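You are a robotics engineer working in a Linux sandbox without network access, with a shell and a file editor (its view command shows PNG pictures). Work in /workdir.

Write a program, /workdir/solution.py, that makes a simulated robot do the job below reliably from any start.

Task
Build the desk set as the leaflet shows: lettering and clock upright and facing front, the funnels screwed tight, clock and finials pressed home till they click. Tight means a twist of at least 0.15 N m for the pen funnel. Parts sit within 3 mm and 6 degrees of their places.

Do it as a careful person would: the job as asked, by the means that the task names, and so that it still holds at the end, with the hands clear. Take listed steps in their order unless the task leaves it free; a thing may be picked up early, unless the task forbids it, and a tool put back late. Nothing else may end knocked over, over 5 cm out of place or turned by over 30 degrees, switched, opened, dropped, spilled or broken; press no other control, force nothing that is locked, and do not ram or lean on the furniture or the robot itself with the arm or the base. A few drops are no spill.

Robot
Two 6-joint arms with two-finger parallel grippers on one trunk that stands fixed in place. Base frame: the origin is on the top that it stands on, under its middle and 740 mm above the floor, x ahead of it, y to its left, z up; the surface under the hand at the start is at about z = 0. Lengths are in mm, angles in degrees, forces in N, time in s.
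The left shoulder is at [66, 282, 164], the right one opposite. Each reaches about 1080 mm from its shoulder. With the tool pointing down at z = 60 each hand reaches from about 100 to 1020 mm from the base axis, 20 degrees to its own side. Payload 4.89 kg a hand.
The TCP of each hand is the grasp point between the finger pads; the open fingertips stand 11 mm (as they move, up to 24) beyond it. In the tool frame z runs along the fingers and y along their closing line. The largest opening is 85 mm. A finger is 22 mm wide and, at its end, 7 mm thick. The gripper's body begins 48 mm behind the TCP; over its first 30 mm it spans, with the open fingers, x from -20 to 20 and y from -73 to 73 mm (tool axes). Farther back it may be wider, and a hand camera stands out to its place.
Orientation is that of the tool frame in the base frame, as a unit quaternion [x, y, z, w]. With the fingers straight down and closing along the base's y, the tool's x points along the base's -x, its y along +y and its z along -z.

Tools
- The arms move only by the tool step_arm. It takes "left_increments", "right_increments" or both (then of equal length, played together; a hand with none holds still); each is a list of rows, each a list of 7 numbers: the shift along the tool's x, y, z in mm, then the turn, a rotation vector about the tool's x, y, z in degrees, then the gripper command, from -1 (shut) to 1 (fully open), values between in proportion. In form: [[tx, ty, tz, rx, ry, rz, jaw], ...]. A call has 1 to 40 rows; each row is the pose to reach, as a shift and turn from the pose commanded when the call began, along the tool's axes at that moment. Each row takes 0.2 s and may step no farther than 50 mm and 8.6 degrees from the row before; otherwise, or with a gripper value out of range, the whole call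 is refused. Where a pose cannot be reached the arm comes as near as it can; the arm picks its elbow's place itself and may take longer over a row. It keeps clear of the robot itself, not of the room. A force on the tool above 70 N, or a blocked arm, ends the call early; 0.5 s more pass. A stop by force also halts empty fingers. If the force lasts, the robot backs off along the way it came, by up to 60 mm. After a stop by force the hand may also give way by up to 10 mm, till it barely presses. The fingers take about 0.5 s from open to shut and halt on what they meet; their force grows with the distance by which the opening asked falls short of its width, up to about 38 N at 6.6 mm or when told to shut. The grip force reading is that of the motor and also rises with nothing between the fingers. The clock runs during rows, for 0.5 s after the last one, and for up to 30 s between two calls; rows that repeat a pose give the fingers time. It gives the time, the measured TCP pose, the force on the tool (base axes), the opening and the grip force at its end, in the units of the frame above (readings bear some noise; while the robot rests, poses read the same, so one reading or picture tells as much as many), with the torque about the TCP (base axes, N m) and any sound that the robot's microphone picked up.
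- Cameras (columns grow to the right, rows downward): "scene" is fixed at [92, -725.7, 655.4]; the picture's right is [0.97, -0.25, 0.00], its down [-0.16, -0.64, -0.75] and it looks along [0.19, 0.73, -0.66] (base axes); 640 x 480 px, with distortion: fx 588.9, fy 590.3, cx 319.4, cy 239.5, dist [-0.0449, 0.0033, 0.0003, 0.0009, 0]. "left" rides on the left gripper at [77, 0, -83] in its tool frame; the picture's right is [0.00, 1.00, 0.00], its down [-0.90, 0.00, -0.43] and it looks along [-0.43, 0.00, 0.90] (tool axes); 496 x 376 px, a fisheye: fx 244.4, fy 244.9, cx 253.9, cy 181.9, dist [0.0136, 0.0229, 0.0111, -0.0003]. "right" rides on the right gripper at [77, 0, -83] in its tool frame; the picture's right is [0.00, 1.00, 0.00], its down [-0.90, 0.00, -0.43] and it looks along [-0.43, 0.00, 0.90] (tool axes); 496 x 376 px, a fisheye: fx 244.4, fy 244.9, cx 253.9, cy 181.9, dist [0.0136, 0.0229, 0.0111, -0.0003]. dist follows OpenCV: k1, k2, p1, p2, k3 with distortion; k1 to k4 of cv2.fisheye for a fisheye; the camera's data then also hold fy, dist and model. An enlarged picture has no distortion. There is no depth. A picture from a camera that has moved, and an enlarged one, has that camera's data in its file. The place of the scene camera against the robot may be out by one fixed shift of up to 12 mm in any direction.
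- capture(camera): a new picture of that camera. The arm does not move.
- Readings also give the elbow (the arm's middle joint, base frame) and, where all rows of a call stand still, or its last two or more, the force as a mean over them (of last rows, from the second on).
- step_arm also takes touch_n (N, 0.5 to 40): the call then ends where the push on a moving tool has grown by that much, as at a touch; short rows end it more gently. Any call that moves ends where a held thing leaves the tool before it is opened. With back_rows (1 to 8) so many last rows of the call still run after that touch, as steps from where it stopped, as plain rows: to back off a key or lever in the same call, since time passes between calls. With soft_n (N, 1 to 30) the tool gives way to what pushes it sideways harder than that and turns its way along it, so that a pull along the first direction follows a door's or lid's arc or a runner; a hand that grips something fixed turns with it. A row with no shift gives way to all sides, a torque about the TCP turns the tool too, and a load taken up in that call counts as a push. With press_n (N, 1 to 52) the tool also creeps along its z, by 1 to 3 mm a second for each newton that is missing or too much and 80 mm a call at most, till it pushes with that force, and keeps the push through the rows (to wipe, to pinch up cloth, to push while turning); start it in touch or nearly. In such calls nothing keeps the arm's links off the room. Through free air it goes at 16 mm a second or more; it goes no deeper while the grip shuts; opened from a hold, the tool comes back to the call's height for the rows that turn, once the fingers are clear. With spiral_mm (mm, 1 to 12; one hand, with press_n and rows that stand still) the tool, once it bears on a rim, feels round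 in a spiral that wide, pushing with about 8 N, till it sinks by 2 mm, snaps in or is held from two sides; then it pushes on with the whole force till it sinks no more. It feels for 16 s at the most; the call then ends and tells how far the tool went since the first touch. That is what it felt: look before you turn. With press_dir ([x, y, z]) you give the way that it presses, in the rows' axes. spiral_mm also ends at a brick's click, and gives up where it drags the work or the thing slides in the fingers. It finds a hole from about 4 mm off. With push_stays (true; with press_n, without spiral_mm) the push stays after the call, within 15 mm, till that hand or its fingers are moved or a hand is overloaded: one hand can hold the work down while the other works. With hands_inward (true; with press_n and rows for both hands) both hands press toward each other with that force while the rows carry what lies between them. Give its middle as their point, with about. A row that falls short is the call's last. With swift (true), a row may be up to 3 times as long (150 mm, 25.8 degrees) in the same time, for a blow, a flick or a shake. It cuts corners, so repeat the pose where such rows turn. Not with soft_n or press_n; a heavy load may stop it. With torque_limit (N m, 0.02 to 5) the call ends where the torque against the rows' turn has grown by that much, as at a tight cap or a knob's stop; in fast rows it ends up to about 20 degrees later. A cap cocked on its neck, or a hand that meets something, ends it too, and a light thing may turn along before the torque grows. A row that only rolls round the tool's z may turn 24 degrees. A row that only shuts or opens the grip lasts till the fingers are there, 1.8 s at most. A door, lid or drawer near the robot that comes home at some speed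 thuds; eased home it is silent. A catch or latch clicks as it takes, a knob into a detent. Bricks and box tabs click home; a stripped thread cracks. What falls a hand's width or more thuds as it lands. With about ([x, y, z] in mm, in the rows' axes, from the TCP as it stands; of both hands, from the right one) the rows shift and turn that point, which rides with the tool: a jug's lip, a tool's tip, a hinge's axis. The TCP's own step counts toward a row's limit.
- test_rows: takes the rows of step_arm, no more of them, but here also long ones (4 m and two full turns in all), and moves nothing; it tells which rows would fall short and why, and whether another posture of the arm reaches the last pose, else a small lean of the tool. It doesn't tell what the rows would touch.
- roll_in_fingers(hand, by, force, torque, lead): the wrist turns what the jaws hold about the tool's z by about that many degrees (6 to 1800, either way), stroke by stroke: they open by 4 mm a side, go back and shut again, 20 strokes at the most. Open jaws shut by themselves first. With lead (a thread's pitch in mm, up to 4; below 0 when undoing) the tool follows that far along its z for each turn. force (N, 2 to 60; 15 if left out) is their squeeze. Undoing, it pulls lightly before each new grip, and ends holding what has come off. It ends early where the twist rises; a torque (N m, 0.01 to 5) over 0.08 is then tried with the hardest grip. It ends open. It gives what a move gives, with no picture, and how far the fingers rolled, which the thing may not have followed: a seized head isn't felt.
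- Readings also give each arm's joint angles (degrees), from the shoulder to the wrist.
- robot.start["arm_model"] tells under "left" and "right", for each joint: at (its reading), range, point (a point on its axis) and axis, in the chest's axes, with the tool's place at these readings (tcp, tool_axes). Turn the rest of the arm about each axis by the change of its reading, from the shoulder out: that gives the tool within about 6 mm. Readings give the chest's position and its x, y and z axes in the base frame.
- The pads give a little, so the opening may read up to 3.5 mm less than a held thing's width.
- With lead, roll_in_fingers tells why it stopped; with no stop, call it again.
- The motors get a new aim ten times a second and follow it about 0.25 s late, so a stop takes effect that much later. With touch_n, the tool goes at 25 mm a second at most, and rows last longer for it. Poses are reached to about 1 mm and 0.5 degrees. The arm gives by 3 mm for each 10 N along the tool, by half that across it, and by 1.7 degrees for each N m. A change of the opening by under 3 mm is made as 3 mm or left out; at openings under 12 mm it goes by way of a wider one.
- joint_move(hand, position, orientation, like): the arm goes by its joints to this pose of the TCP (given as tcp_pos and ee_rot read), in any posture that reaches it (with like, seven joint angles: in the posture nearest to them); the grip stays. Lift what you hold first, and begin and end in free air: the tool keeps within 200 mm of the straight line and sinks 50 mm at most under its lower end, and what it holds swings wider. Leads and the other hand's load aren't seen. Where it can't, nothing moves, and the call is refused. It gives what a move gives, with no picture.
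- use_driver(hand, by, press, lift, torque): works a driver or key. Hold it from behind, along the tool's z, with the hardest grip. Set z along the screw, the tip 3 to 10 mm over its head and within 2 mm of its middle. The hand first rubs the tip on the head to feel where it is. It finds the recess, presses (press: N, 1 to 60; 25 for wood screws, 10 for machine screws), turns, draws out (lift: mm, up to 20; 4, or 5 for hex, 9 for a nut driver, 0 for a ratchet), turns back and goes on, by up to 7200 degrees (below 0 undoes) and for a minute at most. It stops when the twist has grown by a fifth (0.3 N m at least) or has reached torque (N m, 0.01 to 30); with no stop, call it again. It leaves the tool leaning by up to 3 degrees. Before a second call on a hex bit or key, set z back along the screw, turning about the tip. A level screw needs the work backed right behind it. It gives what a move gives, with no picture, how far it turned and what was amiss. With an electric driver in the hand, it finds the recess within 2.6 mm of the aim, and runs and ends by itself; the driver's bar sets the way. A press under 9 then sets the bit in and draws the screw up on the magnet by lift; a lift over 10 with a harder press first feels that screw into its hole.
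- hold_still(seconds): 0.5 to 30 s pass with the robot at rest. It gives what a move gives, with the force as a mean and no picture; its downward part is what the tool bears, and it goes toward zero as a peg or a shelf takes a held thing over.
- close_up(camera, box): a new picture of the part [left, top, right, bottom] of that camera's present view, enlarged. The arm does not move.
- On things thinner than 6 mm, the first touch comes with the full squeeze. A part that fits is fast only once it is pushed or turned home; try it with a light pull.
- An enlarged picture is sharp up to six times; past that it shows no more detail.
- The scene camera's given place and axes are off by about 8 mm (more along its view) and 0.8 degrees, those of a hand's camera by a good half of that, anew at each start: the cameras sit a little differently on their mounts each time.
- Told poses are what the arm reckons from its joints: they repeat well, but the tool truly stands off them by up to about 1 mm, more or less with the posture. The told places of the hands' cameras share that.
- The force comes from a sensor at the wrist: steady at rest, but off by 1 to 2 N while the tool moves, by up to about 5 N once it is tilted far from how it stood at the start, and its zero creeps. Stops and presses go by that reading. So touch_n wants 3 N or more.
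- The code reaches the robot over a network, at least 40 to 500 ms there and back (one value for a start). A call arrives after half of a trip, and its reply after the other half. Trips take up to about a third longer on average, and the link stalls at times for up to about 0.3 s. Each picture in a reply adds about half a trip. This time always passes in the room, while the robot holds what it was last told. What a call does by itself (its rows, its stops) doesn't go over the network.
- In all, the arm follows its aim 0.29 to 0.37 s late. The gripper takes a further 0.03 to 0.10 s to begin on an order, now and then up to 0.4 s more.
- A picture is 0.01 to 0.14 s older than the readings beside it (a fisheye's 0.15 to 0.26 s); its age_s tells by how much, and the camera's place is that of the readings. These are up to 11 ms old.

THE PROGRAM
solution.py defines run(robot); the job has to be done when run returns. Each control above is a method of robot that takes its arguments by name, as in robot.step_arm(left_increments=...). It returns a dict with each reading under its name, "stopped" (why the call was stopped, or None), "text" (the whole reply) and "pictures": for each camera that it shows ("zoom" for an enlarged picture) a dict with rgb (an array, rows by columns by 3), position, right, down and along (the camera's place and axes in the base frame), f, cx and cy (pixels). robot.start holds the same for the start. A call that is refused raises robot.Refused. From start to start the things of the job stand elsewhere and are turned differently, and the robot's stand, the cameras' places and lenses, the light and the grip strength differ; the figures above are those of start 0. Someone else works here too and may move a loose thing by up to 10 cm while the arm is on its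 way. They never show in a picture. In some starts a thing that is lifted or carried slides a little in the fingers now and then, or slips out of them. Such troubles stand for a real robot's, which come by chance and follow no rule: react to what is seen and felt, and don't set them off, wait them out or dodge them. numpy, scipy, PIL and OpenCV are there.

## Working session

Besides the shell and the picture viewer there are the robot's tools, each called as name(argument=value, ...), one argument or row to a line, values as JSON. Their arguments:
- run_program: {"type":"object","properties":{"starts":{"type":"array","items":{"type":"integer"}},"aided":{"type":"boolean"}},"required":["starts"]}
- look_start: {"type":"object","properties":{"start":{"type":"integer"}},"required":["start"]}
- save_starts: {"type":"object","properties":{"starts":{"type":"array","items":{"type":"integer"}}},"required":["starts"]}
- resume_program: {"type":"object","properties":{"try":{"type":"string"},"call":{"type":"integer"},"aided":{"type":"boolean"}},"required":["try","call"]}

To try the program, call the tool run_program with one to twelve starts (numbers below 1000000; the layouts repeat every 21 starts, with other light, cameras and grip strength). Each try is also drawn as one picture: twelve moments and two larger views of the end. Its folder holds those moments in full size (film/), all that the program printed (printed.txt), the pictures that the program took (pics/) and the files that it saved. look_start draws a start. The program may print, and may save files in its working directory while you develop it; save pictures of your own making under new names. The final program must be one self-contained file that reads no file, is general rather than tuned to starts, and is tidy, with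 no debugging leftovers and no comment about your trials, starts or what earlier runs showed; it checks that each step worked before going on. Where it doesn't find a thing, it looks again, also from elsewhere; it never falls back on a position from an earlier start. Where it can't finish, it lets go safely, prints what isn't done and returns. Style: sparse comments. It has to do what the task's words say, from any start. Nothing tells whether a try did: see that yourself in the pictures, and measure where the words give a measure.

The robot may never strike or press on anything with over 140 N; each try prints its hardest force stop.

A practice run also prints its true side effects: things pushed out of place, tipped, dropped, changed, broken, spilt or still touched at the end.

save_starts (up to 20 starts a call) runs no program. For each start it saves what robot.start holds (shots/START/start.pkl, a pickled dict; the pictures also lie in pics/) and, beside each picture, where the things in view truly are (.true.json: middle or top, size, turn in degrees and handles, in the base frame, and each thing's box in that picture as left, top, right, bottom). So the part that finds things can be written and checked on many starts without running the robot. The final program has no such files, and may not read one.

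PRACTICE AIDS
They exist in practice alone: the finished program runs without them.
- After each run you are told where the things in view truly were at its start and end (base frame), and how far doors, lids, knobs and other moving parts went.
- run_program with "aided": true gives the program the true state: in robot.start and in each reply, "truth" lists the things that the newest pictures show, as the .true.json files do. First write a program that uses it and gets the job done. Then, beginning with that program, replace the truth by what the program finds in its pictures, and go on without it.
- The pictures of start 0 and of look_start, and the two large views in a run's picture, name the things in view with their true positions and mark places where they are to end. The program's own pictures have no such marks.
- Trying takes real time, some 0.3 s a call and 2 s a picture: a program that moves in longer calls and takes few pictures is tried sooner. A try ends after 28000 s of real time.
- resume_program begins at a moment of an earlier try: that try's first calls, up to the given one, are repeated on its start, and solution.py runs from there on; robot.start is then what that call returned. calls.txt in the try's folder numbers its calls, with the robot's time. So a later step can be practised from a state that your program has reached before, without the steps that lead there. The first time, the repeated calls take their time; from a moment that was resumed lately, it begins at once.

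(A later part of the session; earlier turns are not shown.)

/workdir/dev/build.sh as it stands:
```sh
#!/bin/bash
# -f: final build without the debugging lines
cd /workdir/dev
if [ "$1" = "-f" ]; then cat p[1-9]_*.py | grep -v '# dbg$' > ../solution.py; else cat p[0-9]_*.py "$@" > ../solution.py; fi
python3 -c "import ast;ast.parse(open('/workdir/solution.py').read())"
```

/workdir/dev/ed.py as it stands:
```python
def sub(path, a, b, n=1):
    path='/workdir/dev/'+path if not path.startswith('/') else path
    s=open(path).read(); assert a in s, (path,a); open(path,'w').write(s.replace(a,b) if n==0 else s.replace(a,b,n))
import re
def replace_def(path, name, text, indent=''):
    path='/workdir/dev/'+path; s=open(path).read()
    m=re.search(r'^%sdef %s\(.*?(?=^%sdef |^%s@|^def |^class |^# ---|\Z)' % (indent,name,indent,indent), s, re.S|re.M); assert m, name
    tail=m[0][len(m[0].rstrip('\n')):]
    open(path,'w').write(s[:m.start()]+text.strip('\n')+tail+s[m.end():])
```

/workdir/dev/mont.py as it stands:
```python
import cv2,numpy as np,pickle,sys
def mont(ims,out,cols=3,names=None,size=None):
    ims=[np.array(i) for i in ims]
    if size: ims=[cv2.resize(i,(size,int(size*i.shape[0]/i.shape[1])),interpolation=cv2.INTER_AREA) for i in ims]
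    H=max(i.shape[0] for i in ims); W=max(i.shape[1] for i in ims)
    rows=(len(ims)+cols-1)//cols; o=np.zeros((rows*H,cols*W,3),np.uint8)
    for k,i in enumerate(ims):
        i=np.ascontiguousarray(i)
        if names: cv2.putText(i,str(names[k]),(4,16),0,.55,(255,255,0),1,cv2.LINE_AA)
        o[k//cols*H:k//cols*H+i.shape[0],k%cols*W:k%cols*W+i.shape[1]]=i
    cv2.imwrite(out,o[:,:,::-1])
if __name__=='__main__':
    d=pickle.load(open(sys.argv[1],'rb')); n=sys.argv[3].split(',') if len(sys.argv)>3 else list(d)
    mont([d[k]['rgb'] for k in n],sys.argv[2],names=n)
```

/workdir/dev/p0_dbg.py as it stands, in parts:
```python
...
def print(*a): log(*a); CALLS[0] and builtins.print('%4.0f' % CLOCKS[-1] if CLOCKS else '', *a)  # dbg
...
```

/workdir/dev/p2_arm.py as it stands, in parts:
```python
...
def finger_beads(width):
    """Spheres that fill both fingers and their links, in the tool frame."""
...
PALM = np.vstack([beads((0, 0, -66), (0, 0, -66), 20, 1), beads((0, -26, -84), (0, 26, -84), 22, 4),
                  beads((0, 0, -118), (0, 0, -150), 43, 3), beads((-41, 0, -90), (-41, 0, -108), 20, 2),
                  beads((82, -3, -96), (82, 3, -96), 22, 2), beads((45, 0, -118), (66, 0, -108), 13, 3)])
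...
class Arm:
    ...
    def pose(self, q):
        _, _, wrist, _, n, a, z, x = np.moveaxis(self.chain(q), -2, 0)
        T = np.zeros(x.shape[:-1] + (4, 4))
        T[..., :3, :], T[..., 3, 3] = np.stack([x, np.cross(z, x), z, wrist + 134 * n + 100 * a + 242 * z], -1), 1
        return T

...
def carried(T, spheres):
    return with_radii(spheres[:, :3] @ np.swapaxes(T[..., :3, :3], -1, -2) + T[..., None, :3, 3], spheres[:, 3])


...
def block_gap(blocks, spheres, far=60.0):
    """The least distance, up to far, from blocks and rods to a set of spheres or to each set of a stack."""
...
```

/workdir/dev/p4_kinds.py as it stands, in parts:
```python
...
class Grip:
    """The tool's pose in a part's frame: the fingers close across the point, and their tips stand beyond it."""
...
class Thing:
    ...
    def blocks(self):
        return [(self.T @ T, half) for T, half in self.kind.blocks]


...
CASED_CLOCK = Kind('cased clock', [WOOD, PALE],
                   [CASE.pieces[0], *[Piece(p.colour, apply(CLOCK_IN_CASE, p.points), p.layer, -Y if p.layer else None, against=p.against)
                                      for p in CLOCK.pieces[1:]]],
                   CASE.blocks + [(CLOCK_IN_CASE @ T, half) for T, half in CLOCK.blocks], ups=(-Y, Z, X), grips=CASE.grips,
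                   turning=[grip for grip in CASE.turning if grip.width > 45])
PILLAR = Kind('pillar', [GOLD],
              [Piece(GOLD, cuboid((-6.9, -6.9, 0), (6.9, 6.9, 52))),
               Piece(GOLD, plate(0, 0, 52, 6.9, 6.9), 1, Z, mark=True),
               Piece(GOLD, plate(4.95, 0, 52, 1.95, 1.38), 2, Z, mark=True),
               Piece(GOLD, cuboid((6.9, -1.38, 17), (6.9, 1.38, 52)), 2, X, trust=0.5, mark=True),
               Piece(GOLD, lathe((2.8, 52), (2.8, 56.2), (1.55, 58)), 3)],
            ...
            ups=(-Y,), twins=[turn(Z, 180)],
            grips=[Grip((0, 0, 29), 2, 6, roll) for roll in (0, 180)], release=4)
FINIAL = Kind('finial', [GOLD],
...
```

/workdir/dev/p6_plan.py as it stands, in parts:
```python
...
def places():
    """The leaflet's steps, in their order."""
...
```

```bash
cd /workdir && dev/build.sh && sed -n 1,62p dev/p2_arm.py && cat > /tmp/t3.py <<'EOF'
from load import *
from builtins import print
P=places()
case=Thing(CASED_CLOCK,P[0].pose); pil=[Thing(PILLAR,p.pose) for p in P[2:4]]
for z in (29,26,23,20):
  g=Grip((0,0,z),2,6,0)
  T=P[4].pose@g.tool
  print(z,[(w,round(float(block_gap(case.blocks(),carried(T,finger_beads(w)))),1)) for w in (2,6,10)], 'palm',block_gap(case.blocks(),carried(T,PALM)).round(1), block_gap([b for p in pil for b in p.blocks()],carried(T,np.vstack([PALM,finger_beads(6)]))).round(1))
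EOF
./py /tmp/t3.py
```

```text
# ---------------------------------------------------------------- arm model

OPEN, EMPTY = 85.0, 0.8
JOINT_RANGE = np.array([[-165, 165], [-90, 107], [12, 161], [-61, 268], [12, 165], [-172, 172]], float)
LENS = frame((76.7, 0, -82.9), np.c_[[0, 1, 0], [-0.9027, 0, -0.4302], [-0.4302, 0, 0.9027]])
LENS[:3, :3] = Rotation.from_matrix(LENS[:3, :3]).as_matrix()


def tip(width):
    """How far the fingertips stand beyond the TCP at this opening."""
    return np.sqrt(57.15 ** 2 - (width / 2 - 5.7) ** 2) - 32.7


def beads(a, b, radius, n):
    return np.c_[np.linspace(a, b, n), np.full(n, radius)]


def finger_beads(width):
    """Spheres that fill both fingers and their links, in the tool frame."""
    y, t = width / 2, tip(width)
    knuckle = np.array([0, y + 22.5 + 31 * (1 - width / OPEN) * (1 - 0.1 * width / OPEN) - 4, t - 95 + 6 * (1 - width / OPEN)])
    side = [beads((x, y + 3.6, t - 3.6), (x, y + 3.6, t - 35), 3.6, 8) for x in (-7.4, 0, 7.4)]
    side += [beads((x, y + 0.6, t - 0.6), (x, y + 4.4, t - 0.6), 0.6, 2) for x in (-10.5, 10.5)]
    side += [beads((0, y + 5.5, t - 12), (0, y + 6, t - 36), 5.5, 5)]
    for x in (-7, 7):
        side += [beads((x, y + 8, t - 45), (x, y + 25, t - 50), 7.5, 3),
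                 beads((x, y + 25, t - 50), knuckle + (x, 0, 0), 7.5, 6),
                 beads((x * 1.8, y + 6, t - 47), (x * 1.8, 13, -77), 7, 6)]
    side = np.vstack(side)
    return np.vstack([side, side * [1, -1, 1, 1]])


PALM = np.vstack([beads((0, 0, -66), (0, 0, -66), 20, 1), beads((0, -26, -84), (0, 26, -84), 22, 4),
                  beads((0, 0, -118), (0, 0, -150), 43, 3), beads((-41, 0, -90), (-41, 0, -108), 20, 2),
                  beads((82, -3, -96), (82, 3, -96), 22, 2), beads((45, 0, -118), (66, 0, -108), 13, 3)])


def link_beads():
    """Spheres round the arm as weights on its foot, elbow, wrist and four axes, with their radii."""
    foot, elbow, wrist, up, n, a, z = np.eye(7)
    w = wrist + 134 * n
    upper = [beads(foot - 160 * up, foot - 160 * up, 77, 1), beads(foot - 110 * up, foot + 10 * up, 62, 4),
             beads(foot + 50 * n, foot + 155 * n, 63, 4), beads(foot + 138 * n, elbow + 138 * n, 53, 12)]
    fore = [beads(elbow + 150 * n, elbow + 10 * n, 62, 4), beads(elbow + 7 * n, wrist + 7 * n, 44, 12)]
    hand = [beads(wrist - 10 * n, w, 45, 5), beads(w - 25 * a, w + 100 * a, 45, 5),
            beads(w + 100 * a - 25 * z, w + 100 * a + 90 * z, 44, 5)]
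    return np.vstack(upper + fore + hand)


LINKS = link_beads()
UPPER, FORE, WRIST = slice(0, 21), slice(21, 37), slice(37, 52)


def dot(a, b):
    return np.sum(a * b, axis=-1, keepdims=True)


def level_axes(q1):
    return (np.concatenate(v, -1) for v in ([np.cos(q1), np.sin(q1), 0 * q1], [-np.sin(q1), np.cos(q1), 0 * q1]))

29 [(2, 7.0), (6, 5.1), (10, 3.3)] palm 39.7 27.9
26 [(2, 5.9), (6, 4.2), (10, 2.3)] palm 36.9 27.9
23 [(2, 3.8), (6, 2.5), (10, 1.4)] palm 34.2 27.9
20 [(2, 2.2), (6, 0.7), (10, -0.7)] palm 31.5 27.9
```

```bash
cd /workdir && cat > /tmp/e.py <<'EOF'
from ed import *
sub('p4_kinds.py','Grip((0, 0, 29), 2, 6, roll)','Grip((0, 0, 27), 2, 8, roll)')
EOF
./py /tmp/e.py
dev/build.sh
```

```text
(no output)
```

run_program(
  starts=[39,40,42,43,44,46,47,48,49,54,56,57],
)

```text
start 39: the program ran to its end; ended at 1275 s after 504 calls; force stops 0; side effects: none; picture: runs/049_start39/film.png
truly, at the start (base frame, mm): marble base middle [183.0, -174.0, 20.0], turned 9.0 degrees; brass rosette middle [135.0, -290.0, 5.0], turned -134.0 degrees; desk pen middle [431.0, 106.0, 81.0], turned -103.0 degrees; slotted pillar middle [285.0, 141.0, 51.0], turned -103.0 degrees; brass rosette middle [377.0, -470.0, 5.0], turned 142.0 degrees; desk pen middle [421.0, 53.0, 81.0], turned -103.0 degrees; slotted pillar middle [272.0, 87.0, 51.0], turned 167.0 degrees; engraved sign middle [352.0, 97.0, 41.0], turned -103.0 degrees; clock case middle [404.0, -63.0, 11.0], turned -164.0 degrees; pen funnel middle [384.0, -307.0, 42.0], turned -90.0 degrees; ball finial middle [244.0, -307.0, 25.0], turned -90.0 degrees; pen funnel middle [384.0, -363.0, 42.0], turned -90.0 degrees; ball finial middle [244.0, -363.0, 25.0],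 turned -90.0 degrees; clock insert middle [250.0, -37.0, 9.0], turned 32.0 degrees; desk set leaflet middle [594.0, -50.0, 133.0], turned -93.0 degrees; pen refill middle [400.0, -622.0, 55.0], turned -90.0 degrees
truly, at the end (base frame, mm): marble base middle [183.0, -174.0, 20.0], turned 8.0 degrees; brass rosette middle [94.0, -168.0, 27.0], turned -14.0 degrees; desk pen middle [266.0, -142.0, 122.0], turned -142.0 degrees; slotted pillar middle [233.0, -201.0, 39.0], turned -172.0 degrees; brass rosette middle [268.0, -143.0, 27.0], turned -147.0 degrees; desk pen middle [95.0, -168.0, 122.0], turned -141.0 degrees; slotted pillar middle [143.0, -214.0, 39.0], turned 8.0 degrees; engraved sign middle [188.0, -207.0, 43.0], turned 8.0 degrees; clock case middle [179.0, -148.0, 56.0], turned 8.0 degrees; pen funnel middle [94.0, -169.0, 61.0], turned -140.0 degrees; ball finial middle [233.0, -201.0, 75.0], turned -89.0 degrees; pen funnel middle [268.0, -143.0, 61.0], turned -76.0 degrees; ball finial middle [143.0, -214.0, 75.0], turned -104.0 degrees; clock insert middle [181.0, -159.0, 72.0], turned 8.0 degrees; trim board middle [314.0, -335.0, 11.0], turned -90.0 degrees; pen barrel middle [279.0, -569.0, 49.0], turned -90.0 degrees
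 673 Trying again: the seat of the rosette is not where it was.
1275 The desk set is built.

start 40: the program ran to its end; ended at 1708 s after 772 calls; force stops 0; side effects: desk rose on the floor; picture: runs/049_start40/film.png
truly, at the start (base frame, mm): marble base middle [190.0, -119.0, 20.0], turned 9.0 degrees; brass rosette middle [412.0, -445.0, 5.0], turned 137.0 degrees; desk pen middle [316.0, 68.0, 81.0], turned -128.0 degrees; slotted pillar middle [199.0, 162.0, 51.0], turned -128.0 degrees; brass rosette middle [410.0, -367.0, 5.0], turned 9.0 degrees; desk pen middle [284.0, 24.0, 81.0], turned -128.0 degrees; slotted pillar middle [164.0, 118.0, 51.0], turned 142.0 degrees; engraved sign middle [241.0, 94.0, 41.0], turned -128.0 degrees; clock case middle [404.0, -175.0, 11.0], turned -179.0 degrees; pen funnel middle [343.0, -266.0, 42.0], turned -88.0 degrees; ball finial middle [203.0, -271.0, 25.0], turned -88.0 degrees; pen funnel middle [345.0, -322.0, 42.0], turned -88.0 degrees; ball finial middle [199.0, -315.0, 19.0], turned 58.0 degrees; clock insert middle [414.0, -60.0, 9.0], turned 114.0 degrees; pen barrel middle [399.0, -569.0, 49.0], turned -90.0 degrees; pen barrel middle [359.0, -569.0, 49.0], turned -90.0 degrees
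truly, at the end (base frame, mm): marble base middle [190.0, -119.0, 20.0], turned 9.0 degrees; brass rosette middle [100.0, -115.0, 27.0], turned -86.0 degrees; desk pen middle [316.0, 68.0, 81.0], turned -128.0 degrees; slotted pillar middle [240.0, -146.0, 39.0], turned -171.0 degrees; brass rosette middle [-322.0, 803.0, -735.0], turned -164.0 degrees; desk pen middle [284.0, 24.0, 81.0], turned -128.0 degrees; slotted pillar middle [150.0, -160.0, 39.0], turned 9.0 degrees; engraved sign middle [195.0, -153.0, 43.0], turned 9.0 degrees; clock case middle [186.0, -94.0, 56.0], turned 9.0 degrees; pen funnel middle [345.0, -264.0, 42.0], turned -88.0 degrees; ball finial middle [150.0, -160.0, 75.0], turned -90.0 degrees; pen funnel middle [347.0, -320.0, 42.0], turned -88.0 degrees; ball finial middle [240.0, -146.0, 75.0], turned 7.0 degrees; clock insert middle [188.0, -105.0, 72.0], turned 9.0 degrees; trim board middle [276.0, -294.0, 11.0], turned -88.0 degrees; pen barrel middle [279.0, -569.0, 49.0], turned -90.0 degrees
 226 Trying again: the clock case did not come with the fingers.
 270 Trying again: the clock case does not go in.
 289 Trying again: the clock case does not go in.
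 904 Trying again: the seat of the rosette is not where it was.
 965 Trying again: the left hand finds no place to look from.
1182 Trying again: the rosette is not where it was.
1348 Trying again: no rosette is to be seen.
1516 Trying again: no rosette is to be seen.
1698 Trying again: no rosette is to be seen.
1708 Not done: rosette, funnel, funnel, pen, pen.

start 42: the program ran to its end; ended at 1231 s after 501 calls; force stops 0; side effects: none; picture: runs/049_start42/film.png
truly, at the start (base frame, mm): marble base middle [215.0, 11.0, 20.0], turned 1.0 degrees; brass rosette middle [448.0, -266.0, 5.0], turned -15.0 degrees; desk pen middle [431.0, 262.0, 81.0], turned -81.0 degrees; slotted pillar middle [283.0, 240.0, 51.0], turned -81.0 degrees; brass rosette middle [289.0, -327.0, 5.0], turned 51.0 degrees; desk pen middle [441.0, 208.0, 81.0], turned -81.0 degrees; slotted pillar middle [291.0, 185.0, 51.0], turned -171.0 degrees; engraved sign middle [361.0, 224.0, 41.0], turned -81.0 degrees; clock case middle [413.0, -100.0, 11.0], turned 152.0 degrees; pen funnel middle [252.0, -132.0, 23.0], turned 67.0 degrees; ball finial middle [143.0, -198.0, 25.0], turned -65.0 degrees; pen funnel middle [293.0, -189.0, 42.0], turned -65.0 degrees; ball finial middle [167.0, -248.0, 25.0], turned -65.0 degrees; clock insert middle [382.0, 77.0, 9.0], turned 121.0 degrees; desk set leaflet middle [599.0, -136.0, 133.0], turned -90.0 degrees; pen barrel middle [399.0, -469.0, 49.0], turned -90.0 degrees
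truly, at the end (base frame, mm): marble base middle [214.0, 13.0, 20.0], turned 1.0 degrees; brass rosette middle [127.0, 30.0, 27.0], turned 48.0 degrees; desk pen middle [303.0, 30.0, 122.0], turned -121.0 degrees; slotted pillar middle [261.0, -21.0, 39.0], turned -180.0 degrees; brass rosette middle [303.0, 32.0, 27.0], turned 69.0 degrees; desk pen middle [126.0, 28.0, 122.0], turned -134.0 degrees; slotted pillar middle [168.0, -22.0, 39.0], turned 1.0 degrees; engraved sign middle [215.0, -21.0, 43.0], turned 0.0 degrees; clock case middle [214.0, 38.0, 56.0], turned 0.0 degrees; pen funnel middle [302.0, 31.0, 61.0], turned 31.0 degrees; ball finial middle [168.0, -22.0, 75.0], turned -53.0 degrees; pen funnel middle [126.0, 30.0, 61.0], turned -101.0 degrees; ball finial middle [261.0, -21.0, 75.0], turned -52.0 degrees; clock insert middle [214.0, 27.0, 72.0], turned 0.0 degrees; trim board middle [218.0, -193.0, 11.0], turned -65.0 degrees
1231 The desk set is built.

start 43: the program ran to its end; ended at 1228 s after 488 calls; force stops 0; side effects: none; picture: runs/049_start43/film.png
truly, at the start (base frame, mm): marble base middle [275.0, -20.0, 20.0], turned -90.0 degrees; brass rosette middle [449.0, -299.0, 5.0], turned 87.0 degrees; desk pen middle [366.0, 233.0, 81.0], turned -100.0 degrees; slotted pillar middle [218.0, 260.0, 51.0], turned -100.0 degrees; brass rosette middle [361.0, -371.0, 5.0], turned -64.0 degrees; desk pen middle [358.0, 179.0, 81.0], turned -100.0 degrees; slotted pillar middle [209.0, 205.0, 51.0], turned 170.0 degrees; engraved sign middle [287.0, 220.0, 41.0], turned -100.0 degrees; clock case middle [424.0, -18.0, 11.0], turned -155.0 degrees; pen funnel middle [361.0, -192.0, 42.0], turned -83.0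 degrees; ball finial middle [222.0, -208.0, 25.0], turned -83.0 degrees; pen funnel middle [358.0, -261.0, 23.0], turned -3.0 degrees; ball finial middle [209.0, -261.0, 19.0], turned -100.0 degrees; clock insert middle [115.0, 2.0, 9.0], turned -124.0 degrees; desk set leaflet middle [589.0, -64.0, 133.0], turned -89.0 degrees; pen barrel middle [399.0, -469.0, 49.0], turned -90.0 degrees
truly, at the end (base frame, mm): marble base middle [273.0, -21.0, 20.0], turned -90.0 degrees; brass rosette middle [291.0, 68.0, 27.0], turned 140.0 degrees; desk pen middle [292.0, -107.0, 122.0], turned -136.0 degrees; slotted pillar middle [239.0, -67.0, 39.0], turned 90.0 degrees; brass rosette middle [291.0, -109.0, 27.0], turned -62.0 degrees; desk pen middle [291.0, 66.0, 122.0], turned -121.0 degrees; slotted pillar middle [240.0, 25.0, 39.0], turned -91.0 degrees; engraved sign middle [239.0, -20.0, 43.0], turned -90.0 degrees; clock case middle [300.0, -20.0, 56.0], turned -90.0 degrees; pen funnel middle [292.0, 67.0, 61.0], turned -83.0 degrees; ball finial middle [240.0, 25.0, 75.0], turned -71.0 degrees; pen funnel middle [291.0, -109.0, 61.0], turned 174.0 degrees; ball finial middle [239.0, -67.0, 75.0], turned -41.0 degrees; clock insert middle [288.0, -20.0, 72.0], turned -90.0 degrees; pen barrel middle [279.0, -469.0, 49.0], turned -90.0 degrees; pen barrel middle [239.0, -469.0, 49.0], turned -90.0 degrees
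1228 The desk set is built.

start 44: the program ran to its end; ended at 1563 s after 542 calls; force stops 0; side effects: none; picture: runs/049_start44/film.png
truly, at the start (base frame, mm): marble base middle [195.0, -114.0, 20.0], turned -172.0 degrees; desk pen middle [320.0, 114.0, 81.0], turned -101.0 degrees; slotted pillar middle [172.0, 143.0, 51.0], turned -101.0 degrees; brass rosette middle [474.0, -328.0, 5.0], turned 110.0 degrees; desk pen middle [312.0, 60.0, 81.0], turned -101.0 degrees; slotted pillar middle [162.0, 88.0, 51.0], turned 169.0 degrees; engraved sign middle [241.0, 102.0, 41.0], turned -101.0 degrees; clock case middle [406.0, -58.0, 11.0], turned -40.0 degrees; pen funnel middle [399.0, -233.0, 42.0], turned -83.0 degrees; ball finial middle [250.0, -232.0, 20.0], turned 22.0 degrees; pen funnel middle [405.0, -289.0, 42.0], turned -83.0 degrees; ball finial middle [266.0, -305.0, 25.0], turned -83.0 degrees; clock insert middle [401.0, 88.0, 9.0], turned -78.0 degrees; desk set leaflet middle [597.0, 18.0, 133.0], turned -88.0 degrees; pen barrel middle [399.0, -519.0, 49.0], turned -90.0 degrees; pen refill middle [400.0, -572.0, 55.0], turned -90.0 degrees
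truly, at the end (base frame, mm): marble base middle [194.0, -114.0, 20.0], turned -173.0 degrees; brass rosette middle [284.0, -122.0, 27.0], turned 105.0 degrees; desk pen middle [109.0, -143.0, 122.0], turned -144.0 degrees; slotted pillar middle [144.0, -86.0, 39.0], turned 7.0 degrees; brass rosette middle [109.0, -143.0, 27.0], turned 90.0 degrees; desk pen middle [284.0, -122.0, 122.0], turned -113.0 degrees; slotted pillar middle [236.0, -75.0, 39.0], turned -173.0 degrees; engraved sign middle [191.0, -81.0, 43.0], turned -173.0 degrees; clock case middle [197.0, -140.0, 56.0], turned -173.0 degrees; pen funnel middle [284.0, -121.0, 61.0], turned -97.0 degrees; ball finial middle [144.0, -86.0, 75.0], turned 129.0 degrees; pen funnel middle [109.0, -143.0, 61.0], turned -124.0 degrees; ball finial middle [236.0, -75.0, 75.0], turned -88.0 degrees; clock insert middle [195.0, -128.0, 72.0], turned -173.0 degrees; pen barrel middle [279.0, -519.0, 49.0], turned -90.0 degrees; pen barrel middle [319.0, -519.0, 49.0], turned -90.0 degrees
 702 Trying again: the finial did not come with the fingers.
 717 Trying again: the finial is not where it was.
1563 The desk set is built.

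start 46: the program ran to its end; ended at 1191 s after 482 calls; force stops 0; side effects: none; picture: runs/049_start46/film.png
truly, at the start (base frame, mm): marble base middle [243.0, -14.0, 20.0], turned -128.0 degrees; desk pen middle [371.0, 260.0, 81.0], turned -80.0 degrees; slotted pillar middle [223.0, 237.0, 51.0], turned -80.0 degrees; brass rosette middle [477.0, -343.0, 5.0], turned 139.0 degrees; desk pen middle [382.0, 207.0, 81.0], turned -80.0 degrees; slotted pillar middle [232.0, 181.0, 51.0], turned -170.0 degrees; engraved sign middle [301.0, 222.0, 41.0], turned -80.0 degrees; clock case middle [431.0, -72.0, 11.0], turned 176.0 degrees; pen funnel middle [377.0, -190.0, 42.0], turned -88.0 degrees; ball finial middle [237.0, -195.0, 25.0], turned -88.0 degrees; pen funnel middle [361.0, -234.0, 23.0], turned 49.0 degrees; ball finial middle [239.0, -251.0, 25.0], turned -88.0 degrees; clock insert middle [447.0, 35.0, 9.0], turned -77.0 degrees; desk set leaflet middle [596.0, -33.0, 133.0], turned -90.0 degrees; pen barrel middle [399.0, -469.0, 49.0], turned -90.0 degrees; pen refill middle [399.0, -522.0, 55.0], turned -90.0 degrees
truly, at the end (base frame, mm): marble base middle [242.0, -14.0, 20.0], turned -128.0 degrees; brass rosette middle [310.0, 44.0, 27.0], turned 53.0 degrees; desk pen middle [203.0, -95.0, 122.0], turned -142.0 degrees; slotted pillar middle [187.0, -29.0, 39.0], turned 51.0 degrees; brass rosette middle [202.0, -93.0, 27.0], turned -173.0 degrees; desk pen middle [310.0, 43.0, 122.0], turned -113.0 degrees; slotted pillar middle [244.0, 44.0, 39.0], turned -129.0 degrees; engraved sign middle [216.0, 8.0, 43.0], turned -128.0 degrees; clock case middle [263.0, -30.0, 56.0], turned -127.0 degrees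; pen funnel middle [311.0, 44.0, 61.0], turned -86.0 degrees; ball finial middle [244.0, 44.0, 75.0], turned -72.0 degrees; pen funnel middle [202.0, -94.0, 61.0], turned -137.0 degrees; ball finial middle [187.0, -29.0, 75.0], turned -86.0 degrees; clock insert middle [253.0, -23.0, 72.0], turned -127.0 degrees; pen barrel middle [279.0, -469.0, 49.0], turned -90.0 degrees; pen barrel middle [239.0, -469.0, 49.0], turned -90.0 degrees
 206 Trying again: the clock case slid in the fingers.
1191 The desk set is built.

start 47: the program ran to its end; ended at 1359 s after 546 calls; force stops 0; side effects: none; picture: runs/049_start47/film.png
truly, at the start (base frame, mm): marble base middle [215.0, -80.0, 20.0], turned -91.0 degrees; brass rosette middle [81.0, -107.0, 5.0], turned 173.0 degrees; desk pen middle [345.0, 190.0, 81.0], turned -85.0 degrees; slotted pillar middle [195.0, 180.0, 51.0], turned -85.0 degrees; desk pen middle [351.0, 136.0, 81.0], turned -85.0 degrees; slotted pillar middle [200.0, 124.0, 51.0], turned -175.0 degrees; engraved sign middle [272.0, 158.0, 41.0], turned -85.0 degrees; clock case middle [362.0, -31.0, 11.0], turned 151.0 degrees; pen funnel middle [304.0, -288.0, 42.0], turned -73.0 degrees; ball finial middle [170.0, -328.0, 25.0], turned -73.0 degrees; pen funnel middle [320.0, -341.0, 42.0], turned -73.0 degrees; ball finial middle [171.0, -383.0, 19.0], turned -172.0 degrees; clock insert middle [182.0, 301.0, 9.0], turned -132.0 degrees; desk set leaflet middle [565.0, -18.0, 133.0], turned -87.0 degrees; pen barrel middle [349.0, -519.0, 49.0], turned -90.0 degrees; pen barrel middle [309.0, -519.0, 49.0], turned -90.0 degrees
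truly, at the end (base frame, mm): marble base middle [214.0, -79.0, 20.0], turned -90.0 degrees; brass rosette middle [232.0, 9.0, 27.0], turned -174.0 degrees; desk pen middle [232.0, -166.0, 122.0], turned -135.0 degrees; slotted pillar middle [180.0, -125.0, 39.0], turned 91.0 degrees; brass rosette middle [231.0, -167.0, 27.0], turned 164.0 degrees; desk pen middle [232.0, 7.0, 122.0], turned -105.0 degrees; slotted pillar middle [180.0, -33.0, 39.0], turned -91.0 degrees; engraved sign middle [180.0, -79.0, 43.0], turned -90.0 degrees; clock case middle [240.0, -79.0, 56.0], turned -90.0 degrees; pen funnel middle [232.0, 9.0, 61.0], turned -93.0 degrees; ball finial middle [180.0, -33.0, 75.0], turned -68.0 degrees; pen funnel middle [231.0, -167.0, 61.0], turned -100.0 degrees; ball finial middle [180.0, -125.0, 75.0], turned 140.0 degrees; clock insert middle [229.0, -79.0, 72.0], turned -90.0 degrees; pen barrel middle [269.0, -519.0, 49.0], turned -90.0 degrees; pen barrel middle [309.0, -519.0, 49.0], turned -90.0 degrees
 555 Trying again: the left hand was stopped on its way: left hand out of reach, approached as far as the arm can.
 654 Trying again: the left arm can't take the finial that way.
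1359 The desk set is built.

start 48: the program ran to its end; ended at 1496 s after 524 calls; force stops 0; side effects: none; picture: runs/049_start48/film.png
truly, at the start (base frame, mm): marble base middle [275.0, -20.0, 20.0], turned -90.0 degrees; brass rosette middle [155.0, -130.0, 5.0], turned 92.0 degrees; desk pen middle [401.0, 274.0, 81.0], turned -73.0 degrees; slotted pillar middle [257.0, 233.0, 51.0], turned -73.0 degrees; brass rosette middle [392.0, -376.0, 5.0], turned 126.0 degrees; desk pen middle [418.0, 223.0, 81.0], turned -73.0 degrees; slotted pillar middle [273.0, 179.0, 51.0], turned -163.0 degrees; engraved sign middle [336.0, 227.0, 41.0], turned -73.0 degrees; clock case middle [420.0, -10.0, 11.0], turned 101.0 degrees; pen funnel middle [418.0, -219.0, 42.0], turned -86.0 degrees; ball finial middle [294.0, -235.0, 20.0], turned 37.0 degrees; pen funnel middle [422.0, -275.0, 42.0], turned -86.0 degrees; ball finial middle [282.0, -284.0, 25.0], turned -86.0 degrees; clock insert middle [139.0, -38.0, 9.0], turned 92.0 degrees; desk set leaflet middle [613.0, -106.0, 133.0], turned -86.0 degrees; trim board middle [350.0, -251.0, 11.0], turned -86.0 degrees
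truly, at the end (base frame, mm): marble base middle [274.0, -20.0, 20.0], turned -90.0 degrees; brass rosette middle [293.0, 69.0, 27.0], turned 115.0 degrees; desk pen middle [294.0, -108.0, 122.0], turned -120.0 degrees; slotted pillar middle [240.0, -66.0, 39.0], turned 90.0 degrees; brass rosette middle [292.0, -108.0, 27.0], turned 132.0 degrees; desk pen middle [292.0, 67.0, 122.0], turned -105.0 degrees; slotted pillar middle [240.0, 26.0, 39.0], turned -90.0 degrees; engraved sign middle [240.0, -20.0, 43.0], turned -90.0 degrees; clock case middle [300.0, -20.0, 56.0], turned -90.0 degrees; pen funnel middle [292.0, 68.0, 61.0], turned -81.0 degrees; ball finial middle [240.0, -66.0, 75.0], turned -112.0 degrees; pen funnel middle [292.0, -108.0, 61.0], turned -80.0 degrees; ball finial middle [240.0, 26.0, 75.0], turned -77.0 degrees; clock insert middle [288.0, -20.0, 72.0], turned -90.0 degrees; pen barrel middle [279.0, -469.0, 49.0], turned -90.0 degrees; pen barrel middle [239.0, -469.0, 49.0], turned -90.0 degrees
 750 Trying again: the finial slipped.
1496 The desk set is built.

start 49: the program ran to its end; ended at 1283 s after 539 calls; force stops 0; side effects: none; picture: runs/049_start49/film.png
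truly, at the start (base frame, mm): marble base middle [227.0, -90.0, 20.0], turned -90.0 degrees; desk pen middle [255.0, 218.0, 81.0], turned -68.0 degrees; slotted pillar middle [115.0, 164.0, 51.0], turned -68.0 degrees; brass rosette middle [153.0, -367.0, 5.0], turned -88.0 degrees; desk pen middle [277.0, 168.0, 81.0], turned -68.0 degrees; slotted pillar middle [136.0, 112.0, 51.0], turned -158.0 degrees; engraved sign middle [195.0, 166.0, 41.0], turned -68.0 degrees; clock case middle [385.0, -118.0, 11.0], turned 26.0 degrees; pen funnel middle [370.0, -282.0, 42.0], turned -87.0 degrees; ball finial middle [231.0, -291.0, 25.0], turned -87.0 degrees; pen funnel middle [374.0, -338.0, 42.0], turned -87.0 degrees; ball finial middle [226.0, -363.0, 19.0], turned -172.0 degrees; clock insert middle [370.0, 26.0, 9.0], turned 120.0 degrees; desk set leaflet middle [560.0, -67.0, 133.0], turned -91.0 degrees; pen refill middle [350.0, -572.0, 55.0], turned -90.0 degrees; pen barrel middle [349.0, -519.0, 49.0], turned -90.0 degrees
truly, at the end (base frame, mm): marble base middle [226.0, -90.0, 20.0], turned -90.0 degrees; brass rosette middle [244.0, -2.0, 27.0], turned 122.0 degrees; desk pen middle [247.0, -179.0, 122.0], turned -103.0 degrees; slotted pillar middle [193.0, -136.0, 39.0], turned 91.0 degrees; brass rosette middle [244.0, -178.0, 27.0], turned 123.0 degrees; desk pen middle [243.0, -4.0, 122.0], turned -90.0 degrees; slotted pillar middle [192.0, -45.0, 39.0], turned -90.0 degrees; engraved sign middle [192.0, -90.0, 43.0], turned -90.0 degrees; clock case middle [253.0, -90.0, 56.0], turned -90.0 degrees; pen funnel middle [243.0, -2.0, 61.0], turned -69.0 degrees; ball finial middle [192.0, -45.0, 75.0], turned -79.0 degrees; pen funnel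 middle [245.0, -178.0, 61.0], turned -123.0 degrees; ball finial middle [193.0, -136.0, 75.0], turned 23.0 degrees; clock insert middle [241.0, -90.0, 72.0], turned -90.0 degrees; pen barrel middle [269.0, -519.0, 49.0], turned -90.0 degrees; pen barrel middle [309.0, -519.0, 49.0], turned -90.0 degrees
 232 Trying again: the clock is not where it was.
1283 The desk set is built.

start 54: the program ran to its end; ended at 1521 s after 543 calls; force stops 0; side effects: none; picture: runs/049_start54/film.png
truly, at the start (base frame, mm): marble base middle [290.0, -61.0, 20.0], turned 95.0 degrees; brass rosette middle [132.0, -289.0, 5.0], turned 156.0 degrees; desk pen middle [251.0, 184.0, 81.0], turned -107.0 degrees; slotted pillar middle [108.0, 231.0, 51.0], turned -107.0 degrees; brass rosette middle [257.0, -237.0, 17.0], turned 10.0 degrees; desk pen middle [237.0, 132.0, 81.0], turned -107.0 degrees; slotted pillar middle [92.0, 177.0, 51.0], turned 163.0 degrees; engraved sign middle [171.0, 182.0, 41.0], turned -107.0 degrees; clock case middle [87.0, -158.0, 11.0], turned -85.0 degrees; pen funnel middle [335.0, -236.0, 23.0], turned -50.0 degrees; ball finial middle [194.0, -257.0, 25.0], turned -90.0 degrees; pen funnel middle [334.0, -313.0, 42.0], turned -90.0 degrees; ball finial middle [185.0, -296.0, 19.0], turned -23.0 degrees; clock insert middle [370.0, -395.0, 9.0], turned 66.0 degrees; desk set leaflet middle [531.0, 44.0, 133.0], turned -82.0 degrees; pen barrel middle [349.0, -519.0, 49.0], turned -90.0 degrees
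truly, at the end (base frame, mm): marble base middle [290.0, -61.0, 20.0], turned 95.0 degrees; brass rosette middle [280.0, -150.0, 27.0], turned -177.0 degrees; desk pen middle [265.0, 24.0, 122.0], turned -129.0 degrees; slotted pillar middle [319.0, -13.0, 39.0], turned -85.0 degrees; brass rosette middle [264.0, 25.0, 27.0], turned 44.0 degrees; desk pen middle [280.0, -153.0, 122.0], turned -131.0 degrees; slotted pillar middle [328.0, -104.0, 39.0], turned 94.0 degrees; engraved sign middle [323.0, -58.0, 43.0], turned 95.0 degrees; clock case middle [264.0, -63.0, 56.0], turned 95.0 degrees; pen funnel middle [264.0, 25.0, 61.0], turned -178.0 degrees; ball finial middle [328.0, -104.0, 75.0], turned -81.0 degrees; pen funnel middle [279.0, -151.0, 61.0], turned -101.0 degrees; ball finial middle [319.0, -13.0, 75.0], turned -123.0 degrees; clock insert middle [275.0, -62.0, 72.0], turned 95.0 degrees; pen barrel middle [269.0, -519.0, 49.0], turned -90.0 degrees; pen barrel middle [309.0, -519.0, 49.0], turned -90.0 degrees
1520 The desk set is built.

start 56: the program ran to its end; ended at 1339 s after 517 calls; force stops 0; side effects: none; picture: runs/049_start56/film.png
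truly, at the start (base frame, mm): marble base middle [158.0, -128.0, 20.0], turned -81.0 degrees; brass rosette middle [331.0, -313.0, 14.0], turned -39.0 degrees; desk pen middle [321.0, 144.0, 81.0], turned -79.0 degrees; slotted pillar middle [173.0, 117.0, 51.0], turned -79.0 degrees; brass rosette middle [156.0, -301.0, 5.0], turned 77.0 degrees; desk pen middle [333.0, 91.0, 81.0], turned -79.0 degrees; slotted pillar middle [184.0, 62.0, 51.0], turned -169.0 degrees; engraved sign middle [253.0, 104.0, 41.0], turned -79.0 degrees; clock case middle [320.0, -221.0, 11.0], turned 68.0 degrees; pen funnel middle [419.0, -349.0, 23.0], turned -113.0 degrees; ball finial middle [283.0, -350.0, 25.0], turned -83.0 degrees; pen funnel middle [428.0, -389.0, 42.0], turned -83.0 degrees; ball finial middle [297.0, -387.0, 19.0], turned -110.0 degrees; clock insert middle [358.0, -76.0, 9.0], turned -35.0 degrees; desk set leaflet middle [614.0, -51.0, 133.0], turned -92.0 degrees; pen barrel middle [399.0, -569.0, 49.0], turned -90.0 degrees
truly, at the end (base frame, mm): marble base middle [158.0, -128.0, 20.0], turned -81.0 degrees; brass rosette middle [189.0, -213.0, 27.0], turned -62.0 degrees; desk pen middle [188.0, -211.0, 122.0], turned -111.0 degrees; slotted pillar middle [131.0, -179.0, 39.0], turned 99.0 degrees; brass rosette middle [161.0, -39.0, 27.0], turned 79.0 degrees; desk pen middle [161.0, -39.0, 122.0], turned -111.0 degrees; slotted pillar middle [117.0, -88.0, 39.0], turned -82.0 degrees; engraved sign middle [124.0, -134.0, 43.0], turned -81.0 degrees; clock case middle [184.0, -124.0, 56.0], turned -81.0 degrees; pen funnel middle [189.0, -212.0, 61.0], turned -80.0 degrees; ball finial middle [117.0, -88.0, 75.0], turned -96.0 degrees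; pen funnel middle [162.0, -38.0, 61.0], turned -30.0 degrees; ball finial middle [131.0, -179.0, 75.0], turned 26.0 degrees; clock insert middle [172.0, -126.0, 72.0], turned -81.0 degrees; trim board middle [355.0, -370.0, 11.0], turned -83.0 degrees; pen barrel middle [279.0, -569.0, 49.0], turned -90.0 degrees
1339 The desk set is built.

start 57: the program ran to its end; ended at 1230 s after 518 calls; force stops 0; side effects: none; picture: runs/049_start57/film.png
truly, at the start (base frame, mm): marble base middle [160.0, 33.0, 20.0], turned 112.0 degrees; brass rosette middle [356.0, -277.0, 5.0], turned 33.0 degrees; desk pen middle [344.0, 262.0, 81.0], turned -97.0 degrees; slotted pillar middle [188.0, 266.0, 51.0], turned -90.0 degrees; desk pen middle [340.0, 209.0, 81.0], turned -90.0 degrees; slotted pillar middle [188.0, 210.0, 51.0], turned 180.0 degrees; engraved sign middle [263.0, 237.0, 41.0], turned -90.0 degrees; clock case middle [348.0, 9.0, 11.0], turned -91.0 degrees; pen funnel middle [340.0, -152.0, 42.0], turned -90.0 degrees; ball finial middle [200.0, -151.0, 25.0], turned -90.0 degrees; pen funnel middle [359.0, -191.0, 23.0], turned 148.0 degrees; ball finial middle [200.0, -207.0, 25.0], turned -90.0 degrees; clock insert middle [256.0, 357.0, 9.0], turned 22.0 degrees; desk set leaflet middle [562.0, 117.0, 133.0], turned -95.0 degrees; pen barrel middle [349.0, -419.0, 49.0], turned -90.0 degrees; pen refill middle [349.0, -472.0, 55.0], turned -90.0 degrees
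truly, at the end (base frame, mm): marble base middle [160.0, 32.0, 20.0], turned 112.0 degrees; brass rosette middle [176.0, -56.0, 27.0], turned 34.0 degrees; desk pen middle [109.0, 106.0, 122.0], turned -150.0 degrees; slotted pillar middle [174.0, 87.0, 39.0], turned -68.0 degrees; brass rosette middle [110.0, 106.0, 27.0], turned 92.0 degrees; desk pen middle [174.0, -58.0, 122.0], turned -131.0 degrees; slotted pillar middle [209.0, 2.0, 39.0], turned 112.0 degrees; engraved sign middle [192.0, 45.0, 43.0], turned 112.0 degrees; clock case middle [135.0, 22.0, 56.0], turned 112.0 degrees; pen funnel middle [176.0, -56.0, 61.0], turned -95.0 degrees; ball finial middle [174.0, 87.0, 75.0], turned -81.0 degrees; pen funnel middle [110.0, 107.0, 61.0], turned 127.0 degrees; ball finial middle [209.0, 2.0, 75.0], turned -83.0 degrees; clock insert middle [146.0, 26.0, 72.0], turned 112.0 degrees; pen barrel middle [269.0, -419.0, 49.0], turned -90.0 degrees; pen barrel middle [309.0, -419.0, 49.0], turned -90.0 degrees
 148 Trying again: the clock case is not where it was.
1230 The desk set is built.
```

```bash
cd /workdir; ls; ls runs | tail -30; wc -l dev/p*_*.py
```

```text
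dev
pics
py
runs
shots
solution.py
start0
tab.py
044_start19
045_start15
045_start45
046_start21
046_start22
046_start23
046_start25
046_start26
046_start29
046_start31
046_start32
046_start34
046_start35
046_start38
046_start51
047_start31
048_start15
048_start45
049_start39
049_start40
049_start42
049_start43
049_start44
049_start46
049_start47
049_start48
049_start49
049_start54
049_start56
049_start57
    55 dev/p0_dbg.py
    96 dev/p1_core.py
   229 dev/p2_arm.py
   102 dev/p3_view.py
   240 dev/p4_kinds.py
   241 dev/p4_sight.py
   235 dev/p4_tfind.py
   188 dev/p5_space.py
   288 dev/p6_plan.py
   862 dev/p7_work.py
     5 dev/p8_dbg.py
  2541 total
```

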